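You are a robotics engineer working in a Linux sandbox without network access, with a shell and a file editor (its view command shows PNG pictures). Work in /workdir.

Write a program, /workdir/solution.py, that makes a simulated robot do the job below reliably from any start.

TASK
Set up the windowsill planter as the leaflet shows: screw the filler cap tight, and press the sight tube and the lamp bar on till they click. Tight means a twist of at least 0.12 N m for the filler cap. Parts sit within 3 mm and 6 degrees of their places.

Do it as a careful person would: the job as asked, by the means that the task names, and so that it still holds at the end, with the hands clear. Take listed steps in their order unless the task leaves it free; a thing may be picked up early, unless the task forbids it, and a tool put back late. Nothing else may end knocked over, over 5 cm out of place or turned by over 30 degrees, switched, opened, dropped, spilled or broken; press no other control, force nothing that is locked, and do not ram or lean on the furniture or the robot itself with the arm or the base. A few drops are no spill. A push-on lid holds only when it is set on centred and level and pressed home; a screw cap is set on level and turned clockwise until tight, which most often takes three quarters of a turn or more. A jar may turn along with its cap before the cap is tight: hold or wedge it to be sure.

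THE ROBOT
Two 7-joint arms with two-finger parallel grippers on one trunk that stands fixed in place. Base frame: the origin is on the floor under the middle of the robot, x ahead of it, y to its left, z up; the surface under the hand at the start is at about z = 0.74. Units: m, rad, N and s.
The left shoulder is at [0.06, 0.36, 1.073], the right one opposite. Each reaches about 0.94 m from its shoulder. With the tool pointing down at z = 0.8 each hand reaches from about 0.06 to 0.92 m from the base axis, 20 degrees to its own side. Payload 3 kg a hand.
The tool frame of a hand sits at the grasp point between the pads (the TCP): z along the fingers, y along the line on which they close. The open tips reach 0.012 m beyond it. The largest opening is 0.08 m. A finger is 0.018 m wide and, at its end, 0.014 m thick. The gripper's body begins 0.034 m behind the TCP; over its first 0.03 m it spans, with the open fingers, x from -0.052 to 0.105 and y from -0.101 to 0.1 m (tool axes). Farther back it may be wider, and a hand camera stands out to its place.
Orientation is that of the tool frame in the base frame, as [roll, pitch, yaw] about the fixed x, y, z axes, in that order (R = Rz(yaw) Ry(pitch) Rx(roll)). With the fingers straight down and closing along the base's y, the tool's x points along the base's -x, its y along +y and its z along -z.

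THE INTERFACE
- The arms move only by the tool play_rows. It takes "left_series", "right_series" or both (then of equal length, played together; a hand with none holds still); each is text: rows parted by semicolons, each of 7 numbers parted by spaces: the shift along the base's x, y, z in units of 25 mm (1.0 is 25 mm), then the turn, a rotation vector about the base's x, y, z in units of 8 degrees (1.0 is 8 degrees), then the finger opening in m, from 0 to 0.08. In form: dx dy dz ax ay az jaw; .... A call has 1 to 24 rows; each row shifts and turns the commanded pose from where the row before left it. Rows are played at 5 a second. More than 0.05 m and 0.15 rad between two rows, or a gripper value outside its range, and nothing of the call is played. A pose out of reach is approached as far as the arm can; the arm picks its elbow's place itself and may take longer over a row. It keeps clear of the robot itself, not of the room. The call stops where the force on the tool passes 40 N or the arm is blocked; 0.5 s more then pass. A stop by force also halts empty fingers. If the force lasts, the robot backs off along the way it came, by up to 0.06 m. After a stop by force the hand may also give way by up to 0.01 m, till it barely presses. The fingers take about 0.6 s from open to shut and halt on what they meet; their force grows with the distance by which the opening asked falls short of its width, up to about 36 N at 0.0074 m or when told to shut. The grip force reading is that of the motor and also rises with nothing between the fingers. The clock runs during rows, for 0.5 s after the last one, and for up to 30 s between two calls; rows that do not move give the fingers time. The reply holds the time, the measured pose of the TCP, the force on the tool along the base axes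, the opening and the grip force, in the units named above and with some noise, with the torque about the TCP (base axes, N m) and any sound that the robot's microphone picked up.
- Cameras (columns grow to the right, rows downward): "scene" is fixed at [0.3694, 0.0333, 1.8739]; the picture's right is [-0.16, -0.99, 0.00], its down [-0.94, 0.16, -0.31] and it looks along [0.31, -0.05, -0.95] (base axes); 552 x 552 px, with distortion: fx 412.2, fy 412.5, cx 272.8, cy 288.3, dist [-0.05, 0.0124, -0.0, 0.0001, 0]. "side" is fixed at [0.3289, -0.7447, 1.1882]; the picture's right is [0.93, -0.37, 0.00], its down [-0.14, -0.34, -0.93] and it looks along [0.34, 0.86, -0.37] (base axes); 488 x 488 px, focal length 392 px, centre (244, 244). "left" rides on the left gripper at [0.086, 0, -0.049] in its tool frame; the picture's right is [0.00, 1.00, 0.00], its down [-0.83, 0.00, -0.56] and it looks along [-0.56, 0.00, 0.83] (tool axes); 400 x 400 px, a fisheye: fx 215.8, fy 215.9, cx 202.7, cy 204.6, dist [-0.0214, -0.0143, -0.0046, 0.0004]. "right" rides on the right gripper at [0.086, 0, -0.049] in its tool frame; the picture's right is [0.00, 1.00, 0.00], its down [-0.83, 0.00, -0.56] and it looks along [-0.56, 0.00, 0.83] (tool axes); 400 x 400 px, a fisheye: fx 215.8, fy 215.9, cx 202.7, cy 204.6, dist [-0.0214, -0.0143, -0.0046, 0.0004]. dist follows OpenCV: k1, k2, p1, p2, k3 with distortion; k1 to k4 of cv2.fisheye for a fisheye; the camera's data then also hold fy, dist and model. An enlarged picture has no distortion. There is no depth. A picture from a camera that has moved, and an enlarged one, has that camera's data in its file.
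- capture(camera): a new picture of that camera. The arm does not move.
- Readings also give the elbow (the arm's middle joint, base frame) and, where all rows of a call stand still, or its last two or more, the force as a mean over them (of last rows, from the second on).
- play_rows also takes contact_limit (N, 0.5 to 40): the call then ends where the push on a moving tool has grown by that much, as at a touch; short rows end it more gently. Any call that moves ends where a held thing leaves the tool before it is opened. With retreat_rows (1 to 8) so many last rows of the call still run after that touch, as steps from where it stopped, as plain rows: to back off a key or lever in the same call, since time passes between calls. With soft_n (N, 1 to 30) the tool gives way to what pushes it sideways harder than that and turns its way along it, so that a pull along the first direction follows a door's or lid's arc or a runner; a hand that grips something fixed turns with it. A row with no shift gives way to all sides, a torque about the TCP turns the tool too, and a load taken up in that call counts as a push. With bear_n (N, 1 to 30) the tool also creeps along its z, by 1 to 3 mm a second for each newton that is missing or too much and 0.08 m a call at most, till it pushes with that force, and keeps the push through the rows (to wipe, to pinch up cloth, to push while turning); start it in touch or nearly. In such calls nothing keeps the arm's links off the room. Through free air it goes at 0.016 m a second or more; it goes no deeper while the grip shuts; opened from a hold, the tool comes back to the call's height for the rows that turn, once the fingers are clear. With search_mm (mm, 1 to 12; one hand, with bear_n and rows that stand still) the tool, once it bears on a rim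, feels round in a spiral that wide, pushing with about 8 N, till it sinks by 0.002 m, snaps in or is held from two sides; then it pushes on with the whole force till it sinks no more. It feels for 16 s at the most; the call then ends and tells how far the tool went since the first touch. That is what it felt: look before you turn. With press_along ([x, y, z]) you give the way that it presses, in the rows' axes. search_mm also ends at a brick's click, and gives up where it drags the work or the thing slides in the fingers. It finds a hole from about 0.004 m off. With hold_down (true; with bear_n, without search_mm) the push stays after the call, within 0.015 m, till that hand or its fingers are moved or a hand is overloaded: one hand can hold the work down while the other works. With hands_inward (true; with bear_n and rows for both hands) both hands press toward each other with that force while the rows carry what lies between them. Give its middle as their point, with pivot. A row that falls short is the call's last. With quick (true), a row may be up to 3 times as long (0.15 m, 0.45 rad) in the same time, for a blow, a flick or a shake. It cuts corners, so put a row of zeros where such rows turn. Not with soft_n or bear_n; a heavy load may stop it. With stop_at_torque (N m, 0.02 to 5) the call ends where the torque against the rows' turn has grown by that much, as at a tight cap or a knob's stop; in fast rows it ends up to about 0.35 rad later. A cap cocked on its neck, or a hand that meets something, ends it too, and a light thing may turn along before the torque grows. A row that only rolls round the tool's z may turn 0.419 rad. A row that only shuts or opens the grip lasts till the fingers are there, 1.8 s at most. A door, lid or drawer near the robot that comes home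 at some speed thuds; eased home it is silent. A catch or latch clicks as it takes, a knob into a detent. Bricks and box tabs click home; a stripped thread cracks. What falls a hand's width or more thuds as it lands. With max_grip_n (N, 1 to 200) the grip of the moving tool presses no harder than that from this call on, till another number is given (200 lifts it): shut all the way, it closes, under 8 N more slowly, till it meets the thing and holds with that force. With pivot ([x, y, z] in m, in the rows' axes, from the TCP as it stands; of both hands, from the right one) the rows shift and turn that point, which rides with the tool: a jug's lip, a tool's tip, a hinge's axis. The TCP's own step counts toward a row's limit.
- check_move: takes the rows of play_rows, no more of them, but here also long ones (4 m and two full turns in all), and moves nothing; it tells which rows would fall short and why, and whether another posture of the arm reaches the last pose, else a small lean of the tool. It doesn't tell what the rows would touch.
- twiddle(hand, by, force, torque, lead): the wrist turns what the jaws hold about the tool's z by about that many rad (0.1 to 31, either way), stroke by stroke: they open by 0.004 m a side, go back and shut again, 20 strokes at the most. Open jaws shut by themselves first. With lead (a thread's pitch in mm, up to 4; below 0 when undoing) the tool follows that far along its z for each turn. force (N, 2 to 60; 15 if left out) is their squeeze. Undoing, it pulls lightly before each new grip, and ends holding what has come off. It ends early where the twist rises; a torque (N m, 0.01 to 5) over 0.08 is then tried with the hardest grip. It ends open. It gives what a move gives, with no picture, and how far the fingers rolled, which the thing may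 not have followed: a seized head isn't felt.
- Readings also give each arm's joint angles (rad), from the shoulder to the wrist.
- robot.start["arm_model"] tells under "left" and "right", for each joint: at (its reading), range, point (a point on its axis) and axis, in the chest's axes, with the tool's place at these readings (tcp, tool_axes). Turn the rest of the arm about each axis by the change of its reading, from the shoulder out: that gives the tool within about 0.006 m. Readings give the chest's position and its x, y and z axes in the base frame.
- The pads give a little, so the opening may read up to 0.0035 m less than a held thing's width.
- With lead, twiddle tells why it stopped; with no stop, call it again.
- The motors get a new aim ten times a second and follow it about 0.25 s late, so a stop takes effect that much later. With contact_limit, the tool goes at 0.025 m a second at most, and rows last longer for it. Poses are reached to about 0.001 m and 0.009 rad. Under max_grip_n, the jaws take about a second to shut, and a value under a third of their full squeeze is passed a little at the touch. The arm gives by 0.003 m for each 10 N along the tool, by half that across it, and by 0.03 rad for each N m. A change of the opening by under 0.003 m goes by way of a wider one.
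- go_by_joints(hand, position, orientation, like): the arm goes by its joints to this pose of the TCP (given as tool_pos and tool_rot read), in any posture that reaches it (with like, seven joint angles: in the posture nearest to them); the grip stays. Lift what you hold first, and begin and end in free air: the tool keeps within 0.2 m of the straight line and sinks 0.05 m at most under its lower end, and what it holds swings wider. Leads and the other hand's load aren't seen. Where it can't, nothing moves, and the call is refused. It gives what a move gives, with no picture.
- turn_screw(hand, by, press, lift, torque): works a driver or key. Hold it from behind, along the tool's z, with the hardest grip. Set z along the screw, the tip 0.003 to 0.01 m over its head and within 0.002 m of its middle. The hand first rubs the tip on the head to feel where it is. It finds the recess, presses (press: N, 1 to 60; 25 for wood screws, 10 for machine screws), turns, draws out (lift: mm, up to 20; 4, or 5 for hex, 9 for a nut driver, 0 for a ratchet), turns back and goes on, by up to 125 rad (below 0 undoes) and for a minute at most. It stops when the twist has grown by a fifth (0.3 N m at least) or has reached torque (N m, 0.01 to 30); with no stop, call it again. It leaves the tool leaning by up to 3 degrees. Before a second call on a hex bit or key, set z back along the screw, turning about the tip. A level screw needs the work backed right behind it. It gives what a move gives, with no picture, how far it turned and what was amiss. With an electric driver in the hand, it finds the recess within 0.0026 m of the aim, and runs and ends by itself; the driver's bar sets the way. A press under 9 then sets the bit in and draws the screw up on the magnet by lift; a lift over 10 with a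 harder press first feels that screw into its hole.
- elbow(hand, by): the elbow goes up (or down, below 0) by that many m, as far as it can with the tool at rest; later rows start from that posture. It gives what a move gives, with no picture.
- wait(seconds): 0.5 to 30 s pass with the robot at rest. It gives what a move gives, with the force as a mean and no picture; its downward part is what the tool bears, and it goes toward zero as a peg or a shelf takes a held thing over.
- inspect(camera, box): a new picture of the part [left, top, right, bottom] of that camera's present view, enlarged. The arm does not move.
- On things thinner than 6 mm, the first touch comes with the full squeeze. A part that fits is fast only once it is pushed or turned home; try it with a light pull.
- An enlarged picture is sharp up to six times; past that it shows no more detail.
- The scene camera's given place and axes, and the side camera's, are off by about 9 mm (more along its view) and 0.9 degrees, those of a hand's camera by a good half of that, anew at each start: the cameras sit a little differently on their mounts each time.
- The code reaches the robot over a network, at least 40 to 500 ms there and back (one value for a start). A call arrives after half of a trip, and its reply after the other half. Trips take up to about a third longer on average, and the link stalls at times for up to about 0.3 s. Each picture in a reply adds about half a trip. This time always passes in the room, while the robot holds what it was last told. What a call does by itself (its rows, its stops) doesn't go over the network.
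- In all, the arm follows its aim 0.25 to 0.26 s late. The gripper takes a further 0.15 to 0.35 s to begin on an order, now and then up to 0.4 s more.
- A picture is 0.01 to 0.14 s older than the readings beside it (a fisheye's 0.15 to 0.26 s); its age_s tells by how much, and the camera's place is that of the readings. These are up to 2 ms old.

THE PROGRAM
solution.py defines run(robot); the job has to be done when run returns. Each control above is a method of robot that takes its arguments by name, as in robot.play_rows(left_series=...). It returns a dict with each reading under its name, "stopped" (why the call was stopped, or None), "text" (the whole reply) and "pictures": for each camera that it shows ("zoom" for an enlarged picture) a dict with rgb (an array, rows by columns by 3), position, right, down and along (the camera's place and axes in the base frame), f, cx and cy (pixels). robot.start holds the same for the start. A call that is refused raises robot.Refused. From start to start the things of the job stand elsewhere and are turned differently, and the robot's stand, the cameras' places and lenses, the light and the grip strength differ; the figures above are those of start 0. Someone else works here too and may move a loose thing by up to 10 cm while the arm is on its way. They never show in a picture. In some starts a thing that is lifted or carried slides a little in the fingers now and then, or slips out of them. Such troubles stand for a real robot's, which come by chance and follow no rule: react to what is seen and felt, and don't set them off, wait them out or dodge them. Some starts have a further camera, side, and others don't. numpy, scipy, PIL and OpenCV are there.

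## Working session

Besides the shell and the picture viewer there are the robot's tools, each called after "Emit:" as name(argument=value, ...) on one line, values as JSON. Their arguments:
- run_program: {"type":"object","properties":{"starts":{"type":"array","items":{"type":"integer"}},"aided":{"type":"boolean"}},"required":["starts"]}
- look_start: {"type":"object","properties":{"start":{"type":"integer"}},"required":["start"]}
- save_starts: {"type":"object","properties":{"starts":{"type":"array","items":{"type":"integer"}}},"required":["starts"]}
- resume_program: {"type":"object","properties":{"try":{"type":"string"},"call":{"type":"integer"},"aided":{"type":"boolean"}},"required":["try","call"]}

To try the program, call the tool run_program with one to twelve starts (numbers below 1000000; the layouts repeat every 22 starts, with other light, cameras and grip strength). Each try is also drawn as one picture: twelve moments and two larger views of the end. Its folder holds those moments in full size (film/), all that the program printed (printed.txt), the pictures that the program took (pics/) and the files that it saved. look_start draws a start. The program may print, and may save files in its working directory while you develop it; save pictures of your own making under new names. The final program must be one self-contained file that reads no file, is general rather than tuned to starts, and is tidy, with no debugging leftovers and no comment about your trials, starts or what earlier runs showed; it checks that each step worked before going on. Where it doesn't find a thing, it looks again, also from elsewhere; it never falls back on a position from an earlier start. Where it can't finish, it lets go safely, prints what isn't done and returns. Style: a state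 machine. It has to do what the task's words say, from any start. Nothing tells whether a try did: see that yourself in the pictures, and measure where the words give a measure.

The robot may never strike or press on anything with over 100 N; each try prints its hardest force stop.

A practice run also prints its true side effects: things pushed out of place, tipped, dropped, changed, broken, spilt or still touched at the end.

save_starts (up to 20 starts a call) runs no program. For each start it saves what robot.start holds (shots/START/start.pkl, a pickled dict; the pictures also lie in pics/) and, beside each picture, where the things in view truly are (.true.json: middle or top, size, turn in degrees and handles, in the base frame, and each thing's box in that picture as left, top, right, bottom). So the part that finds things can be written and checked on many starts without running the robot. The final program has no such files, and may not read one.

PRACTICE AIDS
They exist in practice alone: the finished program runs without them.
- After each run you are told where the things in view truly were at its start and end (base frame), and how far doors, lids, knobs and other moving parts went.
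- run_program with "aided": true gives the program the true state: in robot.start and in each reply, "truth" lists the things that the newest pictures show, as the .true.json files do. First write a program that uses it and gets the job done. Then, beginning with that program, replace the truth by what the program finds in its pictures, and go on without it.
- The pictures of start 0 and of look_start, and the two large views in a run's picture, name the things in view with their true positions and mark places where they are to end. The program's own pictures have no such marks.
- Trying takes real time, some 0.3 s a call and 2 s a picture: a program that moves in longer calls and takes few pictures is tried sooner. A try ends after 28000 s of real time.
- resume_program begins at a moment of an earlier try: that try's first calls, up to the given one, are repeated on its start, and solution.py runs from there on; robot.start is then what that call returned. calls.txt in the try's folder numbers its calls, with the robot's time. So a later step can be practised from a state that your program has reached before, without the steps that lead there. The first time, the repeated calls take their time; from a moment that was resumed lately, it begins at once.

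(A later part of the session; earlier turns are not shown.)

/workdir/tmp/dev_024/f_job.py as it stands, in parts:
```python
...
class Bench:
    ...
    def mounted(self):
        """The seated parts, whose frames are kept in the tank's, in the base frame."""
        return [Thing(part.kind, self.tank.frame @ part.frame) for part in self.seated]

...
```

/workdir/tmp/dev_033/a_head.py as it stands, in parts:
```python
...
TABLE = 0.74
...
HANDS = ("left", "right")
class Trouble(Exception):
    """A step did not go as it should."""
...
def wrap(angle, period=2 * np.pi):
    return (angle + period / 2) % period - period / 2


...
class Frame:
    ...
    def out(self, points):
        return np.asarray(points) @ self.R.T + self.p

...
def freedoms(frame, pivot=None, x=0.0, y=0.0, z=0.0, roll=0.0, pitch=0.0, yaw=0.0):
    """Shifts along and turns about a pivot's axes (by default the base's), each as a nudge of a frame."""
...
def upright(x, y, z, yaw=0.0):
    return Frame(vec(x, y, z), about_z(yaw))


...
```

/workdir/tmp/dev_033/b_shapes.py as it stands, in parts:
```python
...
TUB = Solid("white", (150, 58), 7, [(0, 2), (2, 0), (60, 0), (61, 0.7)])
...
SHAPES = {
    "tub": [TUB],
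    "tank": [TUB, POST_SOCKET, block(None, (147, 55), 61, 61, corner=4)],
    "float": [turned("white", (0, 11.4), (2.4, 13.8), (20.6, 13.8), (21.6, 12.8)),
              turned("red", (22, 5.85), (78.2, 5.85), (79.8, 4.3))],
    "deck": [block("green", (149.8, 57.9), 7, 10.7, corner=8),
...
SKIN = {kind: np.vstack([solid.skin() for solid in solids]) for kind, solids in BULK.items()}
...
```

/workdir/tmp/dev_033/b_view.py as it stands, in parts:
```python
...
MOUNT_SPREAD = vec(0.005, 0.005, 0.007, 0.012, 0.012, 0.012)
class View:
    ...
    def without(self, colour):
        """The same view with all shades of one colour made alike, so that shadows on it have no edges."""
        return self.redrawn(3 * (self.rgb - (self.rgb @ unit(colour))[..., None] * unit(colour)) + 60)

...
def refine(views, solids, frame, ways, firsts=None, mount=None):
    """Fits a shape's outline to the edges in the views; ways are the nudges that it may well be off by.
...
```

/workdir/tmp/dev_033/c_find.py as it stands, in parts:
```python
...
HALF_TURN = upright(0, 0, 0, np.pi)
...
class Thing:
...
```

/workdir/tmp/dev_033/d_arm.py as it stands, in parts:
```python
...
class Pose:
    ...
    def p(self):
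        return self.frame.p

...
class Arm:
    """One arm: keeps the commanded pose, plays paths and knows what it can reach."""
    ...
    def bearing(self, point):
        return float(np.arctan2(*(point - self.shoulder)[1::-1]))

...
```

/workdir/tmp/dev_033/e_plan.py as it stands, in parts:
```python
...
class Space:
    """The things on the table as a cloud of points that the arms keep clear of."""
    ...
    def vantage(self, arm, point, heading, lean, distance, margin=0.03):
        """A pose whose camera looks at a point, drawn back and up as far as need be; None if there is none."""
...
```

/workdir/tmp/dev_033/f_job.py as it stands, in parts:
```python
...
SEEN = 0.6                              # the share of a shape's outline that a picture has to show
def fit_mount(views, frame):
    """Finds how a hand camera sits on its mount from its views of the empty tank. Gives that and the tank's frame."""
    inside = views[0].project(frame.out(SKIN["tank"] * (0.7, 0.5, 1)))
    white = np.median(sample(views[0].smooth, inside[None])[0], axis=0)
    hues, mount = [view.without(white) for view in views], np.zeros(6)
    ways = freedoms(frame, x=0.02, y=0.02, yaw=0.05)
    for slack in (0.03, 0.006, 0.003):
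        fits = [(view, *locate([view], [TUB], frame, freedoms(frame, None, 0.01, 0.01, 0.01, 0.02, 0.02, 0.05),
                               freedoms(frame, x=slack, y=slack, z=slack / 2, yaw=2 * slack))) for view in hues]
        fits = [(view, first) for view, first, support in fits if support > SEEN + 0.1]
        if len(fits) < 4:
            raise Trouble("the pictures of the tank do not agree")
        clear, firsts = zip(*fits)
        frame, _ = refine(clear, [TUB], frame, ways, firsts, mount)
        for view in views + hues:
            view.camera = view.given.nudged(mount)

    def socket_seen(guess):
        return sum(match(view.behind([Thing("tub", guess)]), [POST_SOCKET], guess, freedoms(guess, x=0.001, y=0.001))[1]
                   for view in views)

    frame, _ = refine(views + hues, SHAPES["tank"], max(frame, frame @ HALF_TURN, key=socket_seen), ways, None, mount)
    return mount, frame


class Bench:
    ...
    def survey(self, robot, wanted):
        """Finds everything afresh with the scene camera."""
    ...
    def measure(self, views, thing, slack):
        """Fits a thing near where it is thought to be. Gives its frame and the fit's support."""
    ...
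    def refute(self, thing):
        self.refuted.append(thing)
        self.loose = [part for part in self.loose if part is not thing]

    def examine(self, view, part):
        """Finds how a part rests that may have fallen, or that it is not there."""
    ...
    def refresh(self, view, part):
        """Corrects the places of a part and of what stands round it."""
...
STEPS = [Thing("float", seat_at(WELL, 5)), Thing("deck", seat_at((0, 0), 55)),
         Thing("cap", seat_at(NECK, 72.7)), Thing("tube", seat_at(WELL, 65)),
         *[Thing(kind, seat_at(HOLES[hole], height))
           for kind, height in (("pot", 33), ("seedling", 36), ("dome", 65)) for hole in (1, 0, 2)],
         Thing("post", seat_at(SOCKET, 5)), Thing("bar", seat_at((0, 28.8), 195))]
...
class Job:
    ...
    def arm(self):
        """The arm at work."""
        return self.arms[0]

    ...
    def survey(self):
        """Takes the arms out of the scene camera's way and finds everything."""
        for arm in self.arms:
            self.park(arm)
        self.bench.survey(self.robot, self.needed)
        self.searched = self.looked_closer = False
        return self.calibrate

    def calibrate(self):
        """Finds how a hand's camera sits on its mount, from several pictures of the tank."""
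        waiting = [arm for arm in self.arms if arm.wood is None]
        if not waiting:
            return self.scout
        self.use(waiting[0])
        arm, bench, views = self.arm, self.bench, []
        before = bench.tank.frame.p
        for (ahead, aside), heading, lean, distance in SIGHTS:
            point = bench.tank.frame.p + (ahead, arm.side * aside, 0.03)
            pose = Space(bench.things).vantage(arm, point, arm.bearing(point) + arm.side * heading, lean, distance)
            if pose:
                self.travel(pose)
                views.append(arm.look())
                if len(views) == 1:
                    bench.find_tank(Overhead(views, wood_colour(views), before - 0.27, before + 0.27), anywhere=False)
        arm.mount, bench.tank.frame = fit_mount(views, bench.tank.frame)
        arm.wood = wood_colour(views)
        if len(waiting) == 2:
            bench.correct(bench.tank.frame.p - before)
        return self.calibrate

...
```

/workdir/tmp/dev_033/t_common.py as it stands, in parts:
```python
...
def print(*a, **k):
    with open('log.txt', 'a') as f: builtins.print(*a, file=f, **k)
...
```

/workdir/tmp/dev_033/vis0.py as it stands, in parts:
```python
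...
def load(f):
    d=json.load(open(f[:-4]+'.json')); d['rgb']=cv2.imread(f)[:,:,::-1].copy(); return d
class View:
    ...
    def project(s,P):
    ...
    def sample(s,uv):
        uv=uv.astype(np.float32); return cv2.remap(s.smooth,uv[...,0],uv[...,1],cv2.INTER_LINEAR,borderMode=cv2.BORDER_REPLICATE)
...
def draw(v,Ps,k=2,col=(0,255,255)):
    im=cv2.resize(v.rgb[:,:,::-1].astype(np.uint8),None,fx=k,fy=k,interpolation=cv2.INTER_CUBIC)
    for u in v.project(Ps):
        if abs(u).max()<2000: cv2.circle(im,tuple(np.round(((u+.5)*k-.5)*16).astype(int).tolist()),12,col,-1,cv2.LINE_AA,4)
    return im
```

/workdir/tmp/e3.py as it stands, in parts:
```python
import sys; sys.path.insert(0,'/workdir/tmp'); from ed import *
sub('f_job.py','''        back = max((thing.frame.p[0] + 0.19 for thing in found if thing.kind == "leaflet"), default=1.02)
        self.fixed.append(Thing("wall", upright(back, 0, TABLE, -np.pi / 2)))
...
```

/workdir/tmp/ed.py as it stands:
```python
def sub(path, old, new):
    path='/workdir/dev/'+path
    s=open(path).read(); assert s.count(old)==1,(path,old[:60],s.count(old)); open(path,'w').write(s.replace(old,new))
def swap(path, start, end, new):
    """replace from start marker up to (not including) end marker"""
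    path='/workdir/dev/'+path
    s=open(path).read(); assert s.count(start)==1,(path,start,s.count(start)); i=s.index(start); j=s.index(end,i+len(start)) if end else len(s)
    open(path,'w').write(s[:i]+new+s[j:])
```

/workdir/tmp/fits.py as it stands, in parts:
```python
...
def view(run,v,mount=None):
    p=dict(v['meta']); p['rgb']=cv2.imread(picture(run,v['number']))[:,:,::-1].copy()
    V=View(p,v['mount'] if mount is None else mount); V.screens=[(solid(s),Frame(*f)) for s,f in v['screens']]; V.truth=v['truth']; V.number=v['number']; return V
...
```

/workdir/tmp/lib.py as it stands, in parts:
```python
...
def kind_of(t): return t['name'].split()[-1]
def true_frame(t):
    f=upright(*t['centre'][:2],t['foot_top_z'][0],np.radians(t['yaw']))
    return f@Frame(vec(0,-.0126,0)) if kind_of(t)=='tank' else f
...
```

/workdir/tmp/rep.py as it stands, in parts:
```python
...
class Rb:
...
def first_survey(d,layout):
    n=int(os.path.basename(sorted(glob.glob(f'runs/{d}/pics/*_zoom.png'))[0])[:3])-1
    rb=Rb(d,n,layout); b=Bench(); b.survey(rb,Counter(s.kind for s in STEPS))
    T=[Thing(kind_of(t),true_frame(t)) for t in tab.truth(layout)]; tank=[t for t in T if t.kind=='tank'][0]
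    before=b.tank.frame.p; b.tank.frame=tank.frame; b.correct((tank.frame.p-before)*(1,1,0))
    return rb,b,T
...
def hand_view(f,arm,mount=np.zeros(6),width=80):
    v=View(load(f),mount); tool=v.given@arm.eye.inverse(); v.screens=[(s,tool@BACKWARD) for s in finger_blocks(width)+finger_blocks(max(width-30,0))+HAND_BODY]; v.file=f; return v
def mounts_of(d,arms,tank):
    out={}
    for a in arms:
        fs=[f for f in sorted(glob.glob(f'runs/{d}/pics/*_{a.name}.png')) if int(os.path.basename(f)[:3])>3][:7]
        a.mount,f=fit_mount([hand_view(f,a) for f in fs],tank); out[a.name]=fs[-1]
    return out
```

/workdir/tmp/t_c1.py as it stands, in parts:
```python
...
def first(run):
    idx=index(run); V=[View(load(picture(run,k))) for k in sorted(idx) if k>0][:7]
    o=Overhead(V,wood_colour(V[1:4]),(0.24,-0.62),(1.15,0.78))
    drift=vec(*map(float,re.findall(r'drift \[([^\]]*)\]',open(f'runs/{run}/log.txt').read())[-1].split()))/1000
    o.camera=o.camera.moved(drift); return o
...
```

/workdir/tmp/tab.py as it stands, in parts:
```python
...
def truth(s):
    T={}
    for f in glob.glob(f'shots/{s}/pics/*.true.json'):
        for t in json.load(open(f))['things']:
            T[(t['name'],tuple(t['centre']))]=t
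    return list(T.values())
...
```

View /workdir/tmp/v.png

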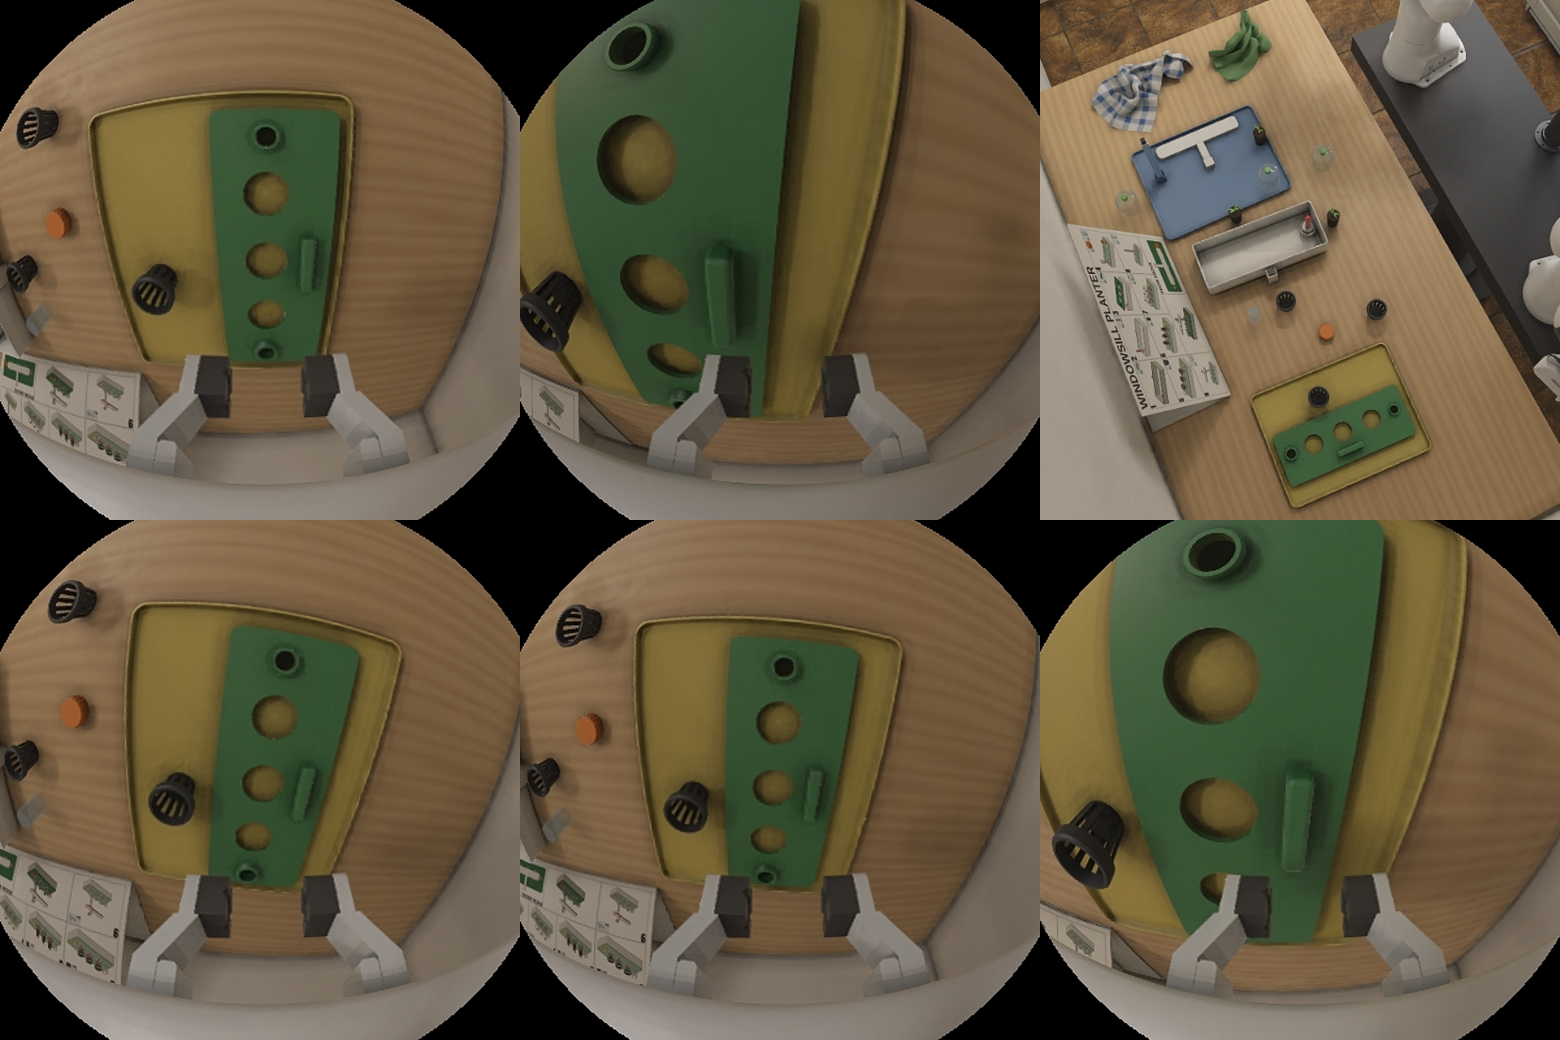

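```bash
cd /workdir; sed -n 110,250p dev/b_view.py; sed -n 150,250p dev/c_find.py
```

```text
        walls = unit(np.cross(self.rays, np.roll(self.rays, -1, 0)))
        self.walls = walls * -np.sign(walls @ ahead)[:, None]

    def covers(self, points, margin):
        return np.max((points - self.eye) @ self.walls.T, axis=1) < margin

    def hides(self, points, margin):
        """Which points it covers and stands in front of."""
        hidden = self.covers(points, margin)
        if self.solid.colour != "hand" and hidden.any():
            here, beyond = (self.solid.distance(self.frame.into(points + step * unit(points - self.eye)))
                            for step in (0, 0.001))
            hidden &= beyond >= here
        return hidden

    def border(self, spacing):
        """Points along the rim, that angle apart, and the rim's direction at each."""
        steps = np.linalg.norm(np.roll(self.rays, -1, 0) - self.rays, axis=1)
        ends = np.cumsum(steps)
        along = np.arange(spacing / 2, ends[-1], spacing)
        index = np.searchsorted(ends, along)
        start = self.points[self.rim]
        run = (np.roll(start, -1, 0) - start)[index]
        return start[index] + run * (1 - (ends[index] - along) / steps[index])[:, None], unit(run)


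def outline(view, solids, frame):
    """The visible edges of a shape: points in its own frame, their pixels and their normals."""
    shadows = [Shadow(solid, frame, view.camera) for solid in solids]
    length = sum(np.linalg.norm(np.diff(shadow.rays, axis=0), axis=1).sum() for shadow in shadows)
    points, runs = [], []
    for solid, shadow in zip(solids, shadows):
        border, run = shadow.border(max(length / 260, 1.5 / view.focal[0]))
        keep = np.ones(len(border), bool)
        for other, patch in zip(solids, shadows):
            if other is solid or other.colour is None:
                continue
            if other.colour == "hole":
                if solid.colour == "hole" and norm(other.at - solid.at) < 0.001:
                    keep &= patch.covers(border, 0.0)
            elif other.colour == solid.colour or (other.high > solid.high + 0.0043 and other.colour != "clear"):
                keep &= ~patch.covers(border, 0.0005)
        if solid.colour is None:
            inward = -4 * view.pixel(frame.p)
            keep &= np.any([patch.covers(border, inward) for patch in shadows], axis=0)
        points.append(border[keep])
        runs.append(run[keep])
    seen = view.visible(np.vstack(points))
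    points, runs = np.vstack(points)[seen], np.vstack(runs)[seen]
    pixels = view.project(points)
    tangents = unit(view.project(points + 1e-4 * runs) - pixels)
    return frame.into(points), pixels, tangents[:, ::-1] * (1, -1)


def match(view, solids, frame, ranges):
    """Tries a shape at all nudges within ranges (6-vectors); gives the best frame and its edge score."""
    points, pixels, normals = outline(view, solids, frame)
    if len(points) < 12:
        return frame, 0.0
    slopes = [(view.project(frame.nudged(1e-3 * reach).out(points)) - pixels) / 1e-3 for reach in ranges]
    spans = [np.abs(slope).max() for slope in slopes]
    blur = max(1.0, (np.prod(spans) / 500) ** (1 / len(spans)), max(spans) / 25)
    steps = [np.linspace(-1, 1, 2 * int(np.ceil(span / blur)) + 1) for span in spans]
    shares = np.array(list(itertools.product(*steps)))
    tried = pixels + np.tensordot(shares, slopes, 1)
    doubled = np.column_stack([normals[:, 0] ** 2 - normals[:, 1] ** 2, 2 * normals.prod(1)])
    scores = np.mean(np.sum(sample(view.edge_field(blur), tried) * doubled, 2), 1)
    best = np.argmax(scores - 0.02 * np.sum(shares ** 2, 1))
    return frame.nudged(shares[best] @ ranges), float(scores[best])


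def edges_near(view, pixels, normals, reach):
    """The nearest clear edge along each normal: its pixel and a weight."""
    steps = np.arange(-reach - 1.5, reach + 1.51, 0.5)
    line = pixels[:, None] + steps[:, None] * normals[:, None]
    along = (normals[:, ::-1] * (1, -1))[:, None]
    colours = sum(sample(view.smooth, line + k * along) for k in (-2, -1, 0, 1, 2)) / 5
    slope = np.linalg.norm(colours[:, 2:] - colours[:, :-2], axis=2)
    before, here, after = slope[:, :-2], slope[:, 1:-1], slope[:, 2:]
    offsets = steps[2:-2]
    worth = (here >= before) * (here > after) * np.minimum(here, 20) * np.exp(-(offsets / reach) ** 2)
    pick = np.arange(len(pixels)), worth.argmax(1)
    between = 0.25 * (before - after) / np.minimum(before - 2 * here + after, -1e-6)
    strength = here[pick] / (0.012 * (colours.mean((1, 2)) + 30))
    weight = (worth[pick] > 0) * np.clip((strength - 1) / 2, 0, 1)
    return pixels + (offsets[pick[1]] + np.clip(between[pick], -0.5, 0.5))[:, None] * normals, weight


def refine(views, solids, frame, ways, firsts=None, mount=None):
    """Fits a shape's outline to the edges in the views; ways are the nudges that it may well be off by.

    firsts are separate first guesses for the views. A mount, where given, is fitted too, in place.
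    Gives the frame and the share of the outline that lies on an edge.
    """
    count = len(ways)
    state = np.concatenate([np.zeros(count), np.zeros(0) if mount is None else mount / MOUNT_SPREAD])
    support = 0.0

    def placed(values):
        if mount is not None:
            for view in views:
                view.camera = view.given.nudged(values[count:] * MOUNT_SPREAD)
        return frame.nudged(values[:count] @ ways)

    for number, reach in enumerate((0.003, 0.002, 0.0013, 0.001, 0.001)):
        now, seen = placed(state), []
        for index, view in enumerate(views):
            points, pixels, normals = outline(view, solids, firsts[index] if firsts and not number else now)
            if len(points) >= 8:
                size = view.pixel(now.out(points.mean(0)))
                span = max(reach / size, reach * 1500)
                found, weight = edges_near(view, pixels, normals, span)
                seen.append((view, points, found, normals / span, weight, np.full(len(points), span * size)))
        if not seen:
            return frame, 0.0

        def misfit(values):
            at = placed(values)
            return np.concatenate([np.sum((view.project(at.out(points)) - found) * normals, 1)
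                                   for view, points, found, normals, *_ in seen])

        weight, scale = (np.concatenate(column) for column in list(zip(*seen))[4:])
        error = misfit(state)
        slopes = np.column_stack([(misfit(state + 1e-3 * way) - error) / 1e-3 for way in np.eye(len(state))])
        trust = weight * 40 * len(seen) / len(weight) * (scale / 0.0004) ** 2
        step = np.zeros(len(state))
        for attempt in range(8):
            doubt = 1 if firsts and number + attempt == 0 else (1 + ((error + slopes @ step) / 0.45) ** 2) ** 2
            normal = slopes.T @ (slopes * (trust / doubt)[:, None]) + np.eye(len(state))
            step = -np.linalg.solve(normal, slopes.T @ (trust / doubt * error) + state)
        state += step
        support = float(np.mean(np.minimum(2 * weight, 1) * (np.abs(error + slopes @ step) < 0.6)))
    if mount is not None:
        mount[:] = state[count:] * MOUNT_SPREAD
    return placed(state), support


def locate(views, solids, frame, ways, slack):
    """Refines a shape in all views, both as it stands and as the first view matches it within the slack nudges."""
    near, far = (refine(views, solids, guess, ways) for guess in (frame, match(views[0], solids, frame, slack)[0]))
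    return far if far[1] > near[1] + 0.02 else near

def resting(kind, axes, spot=np.zeros(3)):
    """The frame with these axes in which a part rests on the table with its middle over a spot."""
    frame = Frame((spot - axes @ MIDDLE[kind]) * (1, 1, 0), axes)
    return frame.raised(TABLE + 0.001 - lowest(BULK[kind], frame))


def fallen(kind):
    """The further ways in which a part may rest after a fall: on its side or, if it is flat, on other things."""
    if kind in LYING:
        yaws = np.arange(0, 2 * np.pi, np.pi / (30 if kind == "post" else 12))
        return [resting(kind, about_z(yaw) @ turn((0, LYING[kind], 0))) for yaw in yaws]
    return [rest.raised(0.06) for rest in standing(kind)]


@dataclass(eq=False)
class Thing:
    kind: str
    frame: Frame
    doubtful: bool = False      # it has turned up in a new place, and it is not yet known how it rests there

    @property
    def skin(self):
        return self.frame.out(SKIN[self.kind])

    @property
    def middle(self):
        return self.frame.out(MIDDLE[self.kind])

    @property
    def lying(self):
        return self.frame.tilt > 1

    @property
    def pivot(self):
        """A level frame in its middle, with x along the thing if that lies on its side."""
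        return upright(*self.middle, np.arctan2(*self.frame.R[1::-1, 2]) * self.lying)

    def near(self, point, margin):
        """Whether a point lies over or under the thing, or within a margin of that."""
        hull = cv2.convexHull(self.skin[:, :2].astype(np.float32))
        return cv2.pointPolygonTest(hull, (float(point[0]), float(point[1])), True) > -margin


# In the order of searching: the plainest things first.
SCENERY = ("leaflet", "yellow tray", "blue tray")
PARTS = ("deck", "bar", "pot", "float", "cap", "dome", "seedling", "post", "tube")
SOUGHT = PARTS[:2] + SCENERY + PARTS[2:]


def rests_near(part):
    """The frames in which a part that may have fallen can truly rest, where it was seen from afar."""
    kind, spot, tilts = part.kind, part.middle, (0.08, 0.17, 0.28, 0.42)
    if kind in LYING and kind != "post":
        return [resting(kind, rest.R, spot) for rest in standing(kind) + fallen(kind)]
    axes = [part.pivot.R[:, 1], -part.pivot.R[:, 1]] if part.lying else [about_z(i * np.pi / 4)[0] for i in range(8)]
    leans = [np.zeros(3)] + [tilt * axis for tilt in tilts for axis in axes]
    return [resting(kind, turn(lean) @ part.frame.R, spot).raised(height)
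            for lean in leans for height in ((0, 0.012, 0.03, 0.055) if norm(lean) < 0.1 else (0,))]


def recognise(overhead, wanted, known, refuted=(), earlier=(), changed=None):
    """Finds so many things of each kind where none of the known ones stands.

    A place counts for more where such a thing stood earlier, and for less where a closer look refuted one.
    changed tells the spots to which a part may have been moved or have fallen.
    """
    things, missing, leftover = list(known), Counter(wanted), []

    def free(spot):
        solid = (thing for thing in things if thing.kind in PARTS + ("tank", "leaflet"))
        return spot[0] < 1.02 and not any(thing.near(spot, 0.008) for thing in solid)

    def options(kind, rests, allowed):
        many = 25 if kind in ("tube", "post") else 3 * wanted[kind] + 2
        for worth, frame in overhead.search(kind, rests, allowed, many):
            thing = Thing(kind, frame)
            familiar = any(other.kind == kind and norm(other.frame.p - frame.p) < 0.015
                           and max(other.frame.tilt, frame.tilt) < 0.03 for other in earlier)
            doubts = sum(other.kind == kind and norm(other.middle - thing.middle) < 0.025 for other in refuted)
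            like_wall = 3 * max(frame.p[0] - 0.95, -0.05) * (kind == "leaflet")     # the wall behind it is as white
            thing.doubtful = bool(changed) and kind in PARTS and not familiar
            yield worth + 0.4 * (familiar - doubts) - like_wall, thing, allowed

    def take(candidates, least):
        for worth, thing, allowed in sorted(candidates, key=lambda option: -option[0]):
            if worth > least and missing[thing.kind] and thing not in things and allowed(thing.middle):
                things.append(thing)
                missing[thing.kind] -= 1

    for kind in (kind for kind in SOUGHT if wanted[kind]):
        found = list(options(kind, standing(kind), free if "tray" not in kind else lambda spot: True))
        take(found, 1.3 if changed and kind in PARTS else 0.9)
        leftover += found
    if changed:
        leftover = [(worth + 0.1 * changed(thing.middle) - 0.1, thing, allowed) for worth, thing, allowed in leftover]
        for kind in (kind for kind in PARTS if missing[kind]):
            where = (lambda spot: changed(spot) and free(spot)) if kind in LYING else changed
            leftover += [(worth - 0.1, thing, where) for worth, thing, _ in options(kind, fallen(kind), where)]
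        take(leftover, 0.8)
    return things[len(known):]
```

```bash
cd /workdir; export OMP_NUM_THREADS=1; cat > tmp/r4.py <<'E'
exec(open('/workdir/tmp/rep.py').read())
s=131; d=f'033_start{s}'; rb,b,T=first_survey(d,s%22); arms=[Arm(rb,h) for h in HANDS]; mounts_of(d,arms[:1],b.tank.frame)
a=arms[0]; print('mount',1000*a.mount)
V=lambda n,w=26: hand_view(f'runs/{d}/pics/{n:03d}_left.png',a,a.mount,w)
def sh(f): return '%s yaw %.1f tilt %.1f'%(1000*f.p,np.degrees(f.yaw),np.degrees(f.tilt))
deck=[t for t in b.loose if t.kind=='deck'][0]; print(sh(deck.frame))
b.refresh(V(86),deck); print('86',sh(deck.frame))
b.refute(deck); b.loose=[t for t in b.loose if t.kind!='float']; b.mounted.append(Thing('float',b.tank.frame@STEPS[0].frame))
b.survey(Rb(d,92,s%22),Counter(s.kind for s in STEPS[1:]))
deck=[t for t in b.loose if t.kind=='deck'][0]; print('survey',sh(deck.frame),deck.doubtful)
b.examine(V(104),deck); print('examine',sh(deck.frame),b.measure([V(104)],deck,.002)[1])
b.refresh(V(107),deck); print('107',sh(deck.frame),b.measure([V(107)],deck,.002)[1]); f0=deck.frame
f,su=b.measure([V(109)],deck,.005); print('109',sh(f),su)
true=upright(.652,.433,.7445,np.radians(-3)); deck.frame=true; f2,su=b.measure([V(109)],deck,.005); print('109 from truth',sh(f2),su)
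cv2.imwrite('tmp/v.png',np.hstack([draw(V(107),[(SHAPES['deck'],f0)]),draw(V(109),[(SHAPES['deck'],f)])]))
E
timeout 300 python3 tmp/r4.py
```

```text
mount [-11.24   6.47   1.35  18.39  50.86  18.15]
[652.34 456.42 742.  ] yaw -2.9 tilt 0.0
86 [649.78 467.05 746.77] yaw -2.3 tilt 0.0
survey [652. 428. 742.] yaw -2.9 tilt 0.0 True
examine [649.42 436.62 745.19] yaw -2.3 tilt 4.2 0.9166666865348816
107 [649.5  436.96 744.67] yaw -2.3 tilt 4.6 0.9305555820465088
109 [653.52 430.15 744.17] yaw -2.0 tilt 3.7 0.8518518805503845
109 from truth [654.21 430.76 742.64] yaw -1.0 tilt 0.0 0.5412843823432922
```

View /workdir/tmp/v.png

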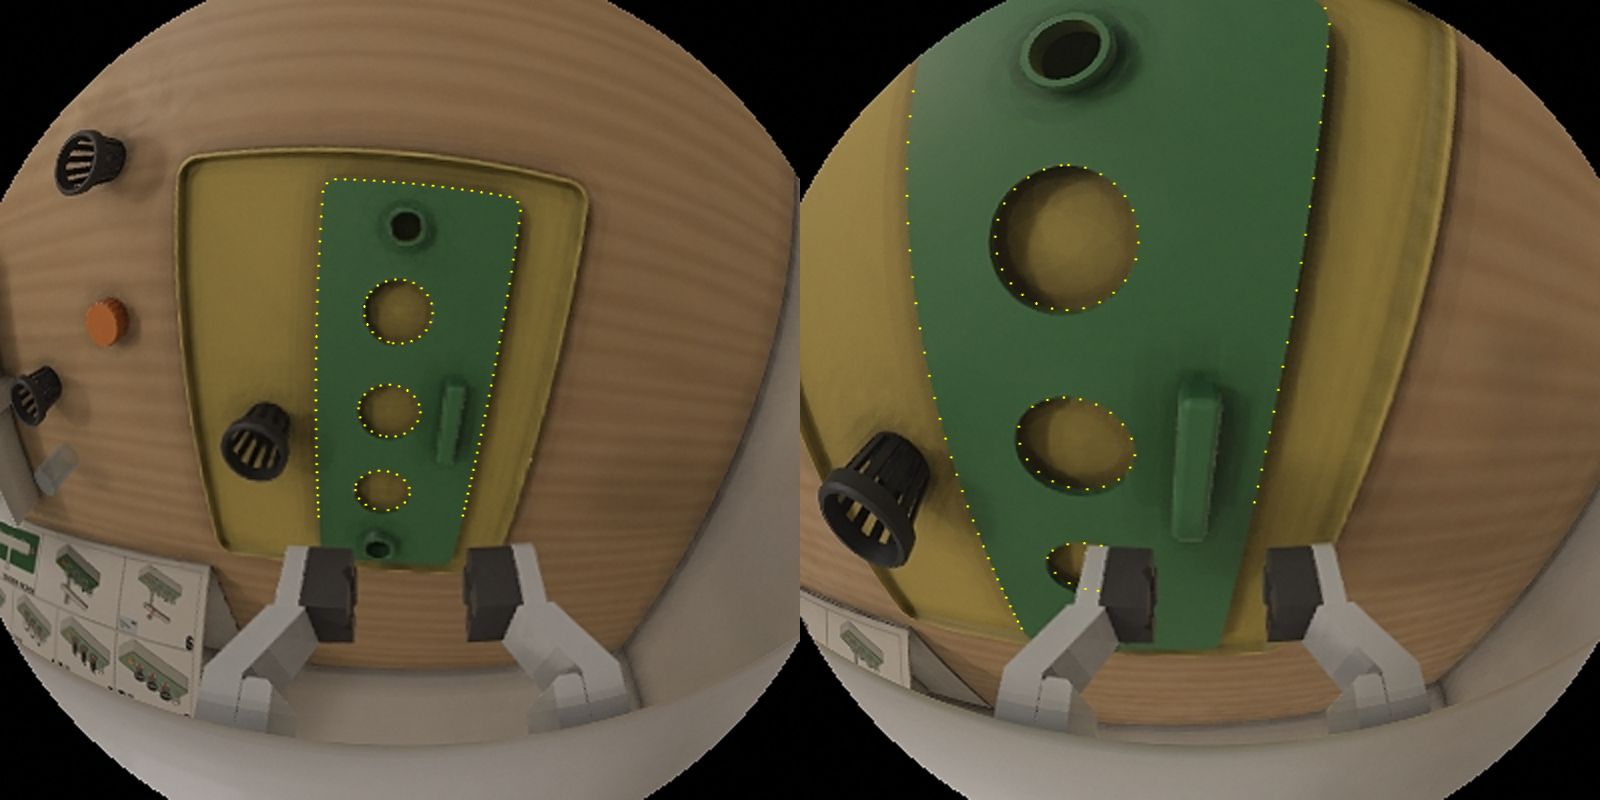

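```bash
cd /workdir; export OMP_NUM_THREADS=1; cat > tmp/r5.py <<'E'
exec(open('/workdir/tmp/rep.py').read())
s=131; d=f'033_start{s}'; rb=Rb(d,0,s%22); a=Arm(rb,'left')
T=[Thing(kind_of(t),true_frame(t)) for t in tab.truth(s%22)]; tank=[t for t in T if t.kind=='tank'][0].frame
def sh(f): return '%s yaw %.1f tilt %.1f'%(1000*f.p,np.degrees(f.yaw),np.degrees(f.tilt))
fs=[f for f in sorted(glob.glob(f'runs/{d}/pics/*_left.png')) if int(os.path.basename(f)[:3])>3][:7]
V=[hand_view(f,a) for f in fs]
_loc=locate
def locate(*A):
    r=_loc(*A); print('  loc',sh(r[0]),'%.2f'%r[1]); return r
m,f=fit_mount(V,tank); print(sh(tank),'->',sh(f),1000*m)
ims=[draw(v,[(SHAPES['tank'],f)],1) for v in V]+[np.zeros((400,400,3),np.uint8)]
cv2.imwrite('tmp/v.png',np.vstack([np.hstack(ims[:4]),np.hstack(ims[4:])]))
E
timeout 300 python3 tmp/r5.py
```

```text
  loc [633.89 -45.76 755.82] yaw -3.6 tilt 5.9 0.83
  loc [638.38 -73.54 711.73] yaw -3.4 tilt 1.1 0.78
  loc [637.38 -40.08 741.6 ] yaw -3.2 tilt 0.4 1.00
  loc [622.64 -14.3  765.54] yaw -0.8 tilt 1.1 0.64
  loc [638.37 -35.4  741.44] yaw -3.1 tilt 0.4 1.00
  loc [641.58 -35.46 741.68] yaw -3.1 tilt 0.4 0.70
  loc [642.46 -39.77 741.8 ] yaw -3.1 tilt 0.3 1.00
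  loc [637.5  -38.42 752.68] yaw -1.7 tilt 5.0 0.84
  loc [640.97 -32.49 739.  ] yaw -0.8 tilt 2.1 0.76
  loc [640.62 -39.31 740.89] yaw -1.2 tilt 3.2 0.99
  loc [661.89 -55.36 717.71] yaw 1.1 tilt 4.1 0.70
  loc [635.79 -36.6  746.23] yaw -1.1 tilt 2.3 0.99
  loc [647.89 -43.41 733.68] yaw -2.8 tilt 2.8 0.67
  loc [641.55 -42.17 740.49] yaw -1.4 tilt 2.3 0.99
  loc [637.99 -38.54 753.03] yaw -2.0 tilt 4.7 0.84
  loc [639.3  -31.29 743.09] yaw -1.5 tilt 4.7 0.77
  loc [640.16 -39.15 740.57] yaw -1.5 tilt 3.3 0.99
  loc [662.14 -55.95 719.43] yaw 0.8 tilt 4.4 0.70
  loc [636.65 -36.55 746.13] yaw -1.4 tilt 2.5 1.00
  loc [647.19 -38.85 739.54] yaw -1.6 tilt 3.0 0.70
  loc [641.11 -42.33 740.58] yaw -1.7 tilt 2.3 0.99
[640.34 -37.58 740.  ] yaw -3.0 tilt 0.0 -> [640.35 -40.38 740.  ] yaw -2.6 tilt 0.0 [-11.24   6.47   1.35  18.39  50.86  18.15]
```

View /workdir/tmp/v.png

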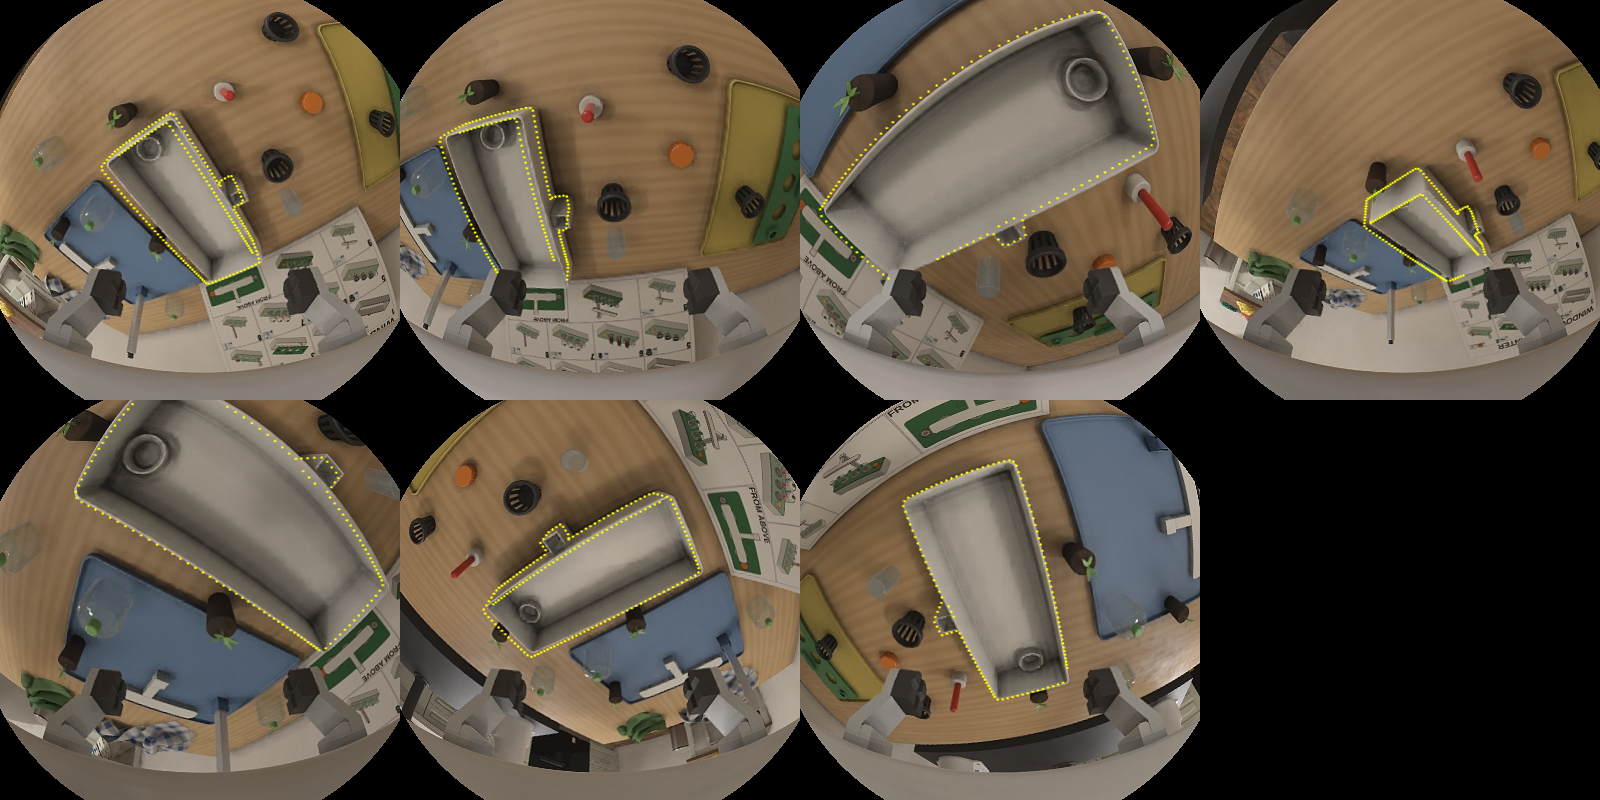

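```bash
cd /workdir; export OMP_NUM_THREADS=1; cat > tmp/cal.py <<'E'
exec(open('/workdir/tmp/rep.py').read())
def sets():
    seen=set(); out=[]
    for d in sorted(os.listdir('runs'),reverse=True):
        if '_start' not in d or int(d[:3])<22: continue
        try: s=int(d.split('start')[1].split('_')[0])
        except: continue
        if s in seen: continue
        fs=[f for f in sorted(glob.glob(f'runs/{d}/pics/*.png')) if int(os.path.basename(f)[:3])>0]
        names=[f.split('_')[-1][:-4] for f in fs]
        if names[:7]!=['scene']+['zoom']*6: continue
        L=list(itertools.takewhile(lambda f:f.endswith('left.png'),fs[7:])); R=list(itertools.takewhile(lambda f:f.endswith('right.png'),fs[7+len(L):]))[:7]
        if not 5<=len(L)<=7 or len(R)<5: continue
        seen.add(s); out+=[(s,'left',L),(s,'right',R)]
    return out
def views_for(s,hand,fs):
    rb=Rb('none',0,s%22); a=Arm(rb,hand)
    T=[Thing(kind_of(t),true_frame(t)) for t in tab.truth(s%22)]; tank=[t for t in T if t.kind=='tank'][0].frame
    return [hand_view(f,a) for f in fs],tank
def hues_of(views,frame):
    inside = views[0].project(frame.out(SKIN["tank"] * (0.7, 0.5, 1)))
    white = np.median(sample(views[0].smooth, inside[None])[0], axis=0)
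    return [view.without(white) for view in views]
if __name__=='__main__':
    S=sets(); k=int(sys.argv[1]); res={}
    for s,hand,fs in S[k::2]:
        V,tank=views_for(s,hand,fs); r=np.random.default_rng(s); g=upright(*(tank.p[:2]+r.normal(0,.003,2)),TABLE,tank.yaw+r.normal(0,.015))
        t0=time.time()
        try: m,f=fit_mount(V,g)
        except Trouble as e: print(s,hand,'TROUBLE',e,flush=True); continue
        dt=time.time()-t0
        none=freedoms(f,x=1e-5,y=1e-5); su=[refine([v],[TUB],f,none)[1] for v in hues_of(V,f)]; sv=refine(V,SHAPES['tank'],f,none)[1]
        res[s,hand]=m
        print(s,hand[0],len(V),'err',1000*(f.p-tank.p)[:2],'yaw %.1f'%np.degrees(wrap(f.yaw-tank.yaw)),'m',np.round(1000*m,1),'sup %.2f min %.2f rgb %.2f'%(np.mean(su),min(su),sv),'%.1fs'%dt,flush=True)
    pickle.dump(res,open(f'tmp/cal_{sys.argv[2]}_{k}.pkl','wb'))
E
(timeout 500 python3 tmp/cal.py 0 old > tmp/cal_old0.txt 2>&1 &); timeout 500 python3 tmp/cal.py 1 old > tmp/cal_old1.txt 2>&1; sleep 3; wc -l tmp/cal_old?.txt; cat tmp/cal_old?.txt | sed 's/.*sup \([0-9.]*\).*/\1 &/' | sort -n | head -14 | cut -c6-170
```

```text
  35 tmp/cal_old0.txt
  35 tmp/cal_old1.txt
  70 total
131 l 7 err [ 3.08 -2.32] yaw 5.5 m [-19.5   6.7   1.8  18.2  81.8 -64.8] sup 0.51 min 0.26 rgb 0.60 5.2s
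21 l 7 err [-0.38 -0.33] yaw -0.2 m [ -0.6   0.    4.7  13.3   6.3 -11.4] sup 0.79 min 0.54 rgb 0.90 3.3s
125 l 7 err [-0.26 -0.18] yaw 0.3 m [ 2.6 -2.2  1.5  3.  -7.1  2.7] sup 0.84 min 0.70 rgb 0.88 3.5s
77 l 7 err [0.25 0.21] yaw 0.0 m [ 0.2  2.   5.6 -6.2  2.5 -3. ] sup 0.84 min 0.64 rgb 0.83 4.7s
113 l 7 err [-0.36 -0.23] yaw 0.2 m [ 2.3  0.5  4.6  1.5 -4.3 -1.8] sup 0.87 min 0.70 rgb 0.87 3.4s
116 l 7 err [ 0.32 -0.02] yaw 0.1 m [ 1.8 -4.9  2.2  3.7  0.5  2.7] sup 0.87 min 0.72 rgb 0.87 3.2s
123 l 7 err [0.13 0.18] yaw 0.2 m [-4.9 -2.8  5.7 -0.9  9.5  2.7] sup 0.87 min 0.58 rgb 0.88 3.3s
124 l 7 err [0.32 0.09] yaw 0.0 m [ 4.4  1.6  2.5 -2.9 -3.5 -1.8] sup 0.87 min 0.66 rgb 0.85 3.4s
127 l 7 err [ 0.52 -0.65] yaw 0.2 m [-1.6  2.7  5.6 -0.7 -5.3 -0.6] sup 0.87 min 0.77 rgb 0.87 3.6s
4 l 7 err [ 0.27 -0.89] yaw 0.5 m [-5.2  1.6 -0.7  3.1 13.2  5.2] sup 0.87 min 0.70 rgb 0.92 3.1s
117 l 7 err [-0.61 -0.69] yaw -0.4 m [-4.3  0.3 -2.2 -0.2 -4.3 -1.3] sup 0.88 min 0.65 rgb 0.94 3.0s
12 l 7 err [ 0.35 -0.17] yaw 0.0 m [ 5.5  2.9  0.3  4.7 -0.5  7.2] sup 0.88 min 0.66 rgb 0.94 3.3s
12 r 7 err [1.16 0.47] yaw -0.0 m [  0.2  -0.2  -0.5  -2.3   0.  -11. ] sup 0.88 min 0.56 rgb 0.89 3.6s
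126 l 7 err [-0.02  0.51] yaw 0.1 m [ 3.2 -1.3  3.6  5.6 -2.7 -5.3] sup 0.88 min 0.59 rgb 0.87 3.6s
```

```bash
cd /workdir; export OMP_NUM_THREADS=1; python3 - <<'E'
import sys; sys.path.insert(0,'/workdir/tmp')
from ed import *
sub('f_job.py','''        fits = [(view, first) for view, first, support in fits if support > SEEN + 0.1]
        if len(fits) < 4:
            raise Trouble("the pictures of the tank do not agree")
''','''        least = max(support for *_, support in fits) - 0.15
        fits = [(view, first) for view, first, support in fits if support > least and first.tilt < 0.05]
        if len(fits) < 2:
            raise Trouble("too few pictures show the tank plainly")
''')
sub('f_job.py','''    frame, _ = refine(views + hues, SHAPES["tank"], max(frame, frame @ HALF_TURN, key=socket_seen), ways, None, mount)
    return mount, frame
''','''    frame = max(frame, frame @ HALF_TURN, key=socket_seen)
    frame, support = refine(views + hues, SHAPES["tank"], frame, ways, None, mount)
    if support < SEEN + 0.1 or np.abs(mount / MOUNT_SPREAD).max() > 3:
        raise Trouble("the pictures of the tank do not agree")
    return mount, frame
''')
sub('f_job.py','''            pose = Space(bench.things).vantage(arm, point, arm.bearing(point) + arm.side * heading, lean, distance)
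''','''            heading = arm.bearing(point) + arm.side * (heading + 0.3 * self.setbacks)
            pose = Space(bench.things).vantage(arm, point, heading, lean, distance)
''')
E
sed -i 's/sv=refine(V,SHAPES/sv=refine(V+hues_of(V,f),SHAPES/' tmp/cal.py
(timeout 500 python3 tmp/cal.py 0 new > tmp/cal_new0.txt 2>&1 &); timeout 500 python3 tmp/cal.py 1 new > tmp/cal_new1.txt 2>&1; sleep 5; wc -l tmp/cal_new?.txt; grep TROUBLE tmp/cal_new?.txt; cat tmp/cal_new?.txt | sed 's/.*rgb \([0-9.]*\).*/\1 &/' | sort -n | head -6 | cut -c6-170; grep -h "^131" tmp/cal_new?.txt; python3 - <<'E'
import pickle,numpy as np
np.set_printoptions(precision=1,suppress=True)
L=lambda n:{**pickle.load(open(f'tmp/cal_{n}_0.pkl','rb')),**pickle.load(open(f'tmp/cal_{n}_1.pkl','rb'))}
o,n=L('old'),L('new')
for k in n:
    if np.abs(o[k]-n[k]).max()>0.001: print(k,1000*(n[k]-o[k]))
M=1000*np.array(list(n.values())); print(M.mean(0),M.std(0),np.abs(M).max(0))
E
```

```text
  35 tmp/cal_new0.txt
  35 tmp/cal_new1.txt
  70 total
21 l 7 err [-0.38 -0.33] yaw -0.2 m [ -0.6   0.    4.7  13.3   6.3 -11.3] sup 0.79 min 0.54 rgb 0.79 4.3s
124 l 7 err [0.32 0.08] yaw 0.0 m [ 4.4  1.6  2.5 -2.9 -3.4 -1.8] sup 0.88 min 0.66 rgb 0.80 3.3s
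131 l 7 err [-0.69 -0.71] yaw -0.3 m [-1.5  0.9  2.9 -3.   3.5  5.8] sup 0.81 min 0.63 rgb 0.80 3.3s
12 r 7 err [1.16 0.47] yaw -0.0 m [  0.2  -0.2  -0.5  -2.3   0.  -11. ] sup 0.88 min 0.56 rgb 0.81 4.2s
132 l 7 err [-0.51 -0.17] yaw 0.3 m [ 0.2 -4.6 -1.4 -0.3  2.3 -6. ] sup 0.89 min 0.65 rgb 0.81 4.2s
14 l 7 err [0.4  0.24] yaw 0.0 m [ 3.4 -2.4 -4.2  1.6  1.3  1.9] sup 0.89 min 0.59 rgb 0.81 3.6s
131 l 7 err [-0.69 -0.71] yaw -0.3 m [-1.5  0.9  2.9 -3.   3.5  5.8] sup 0.81 min 0.63 rgb 0.80 3.3s
131 r 7 err [-1.2  -1.69] yaw -0.2 m [-1.7  6.9  1.6 -2.   3.6 -6.4] sup 0.94 min 0.86 rgb 0.91 4.7s
(131, 'left') [ 18.   -5.7   1.1 -21.2 -78.3  70.6]
[-0.2  0.2  0.1  1.2 -0.3 -0.4] [3.5 3.1 6.1 5.1 6.2 5.2] [10.2 10.8 18.8 13.7 17.5 11.3]
```

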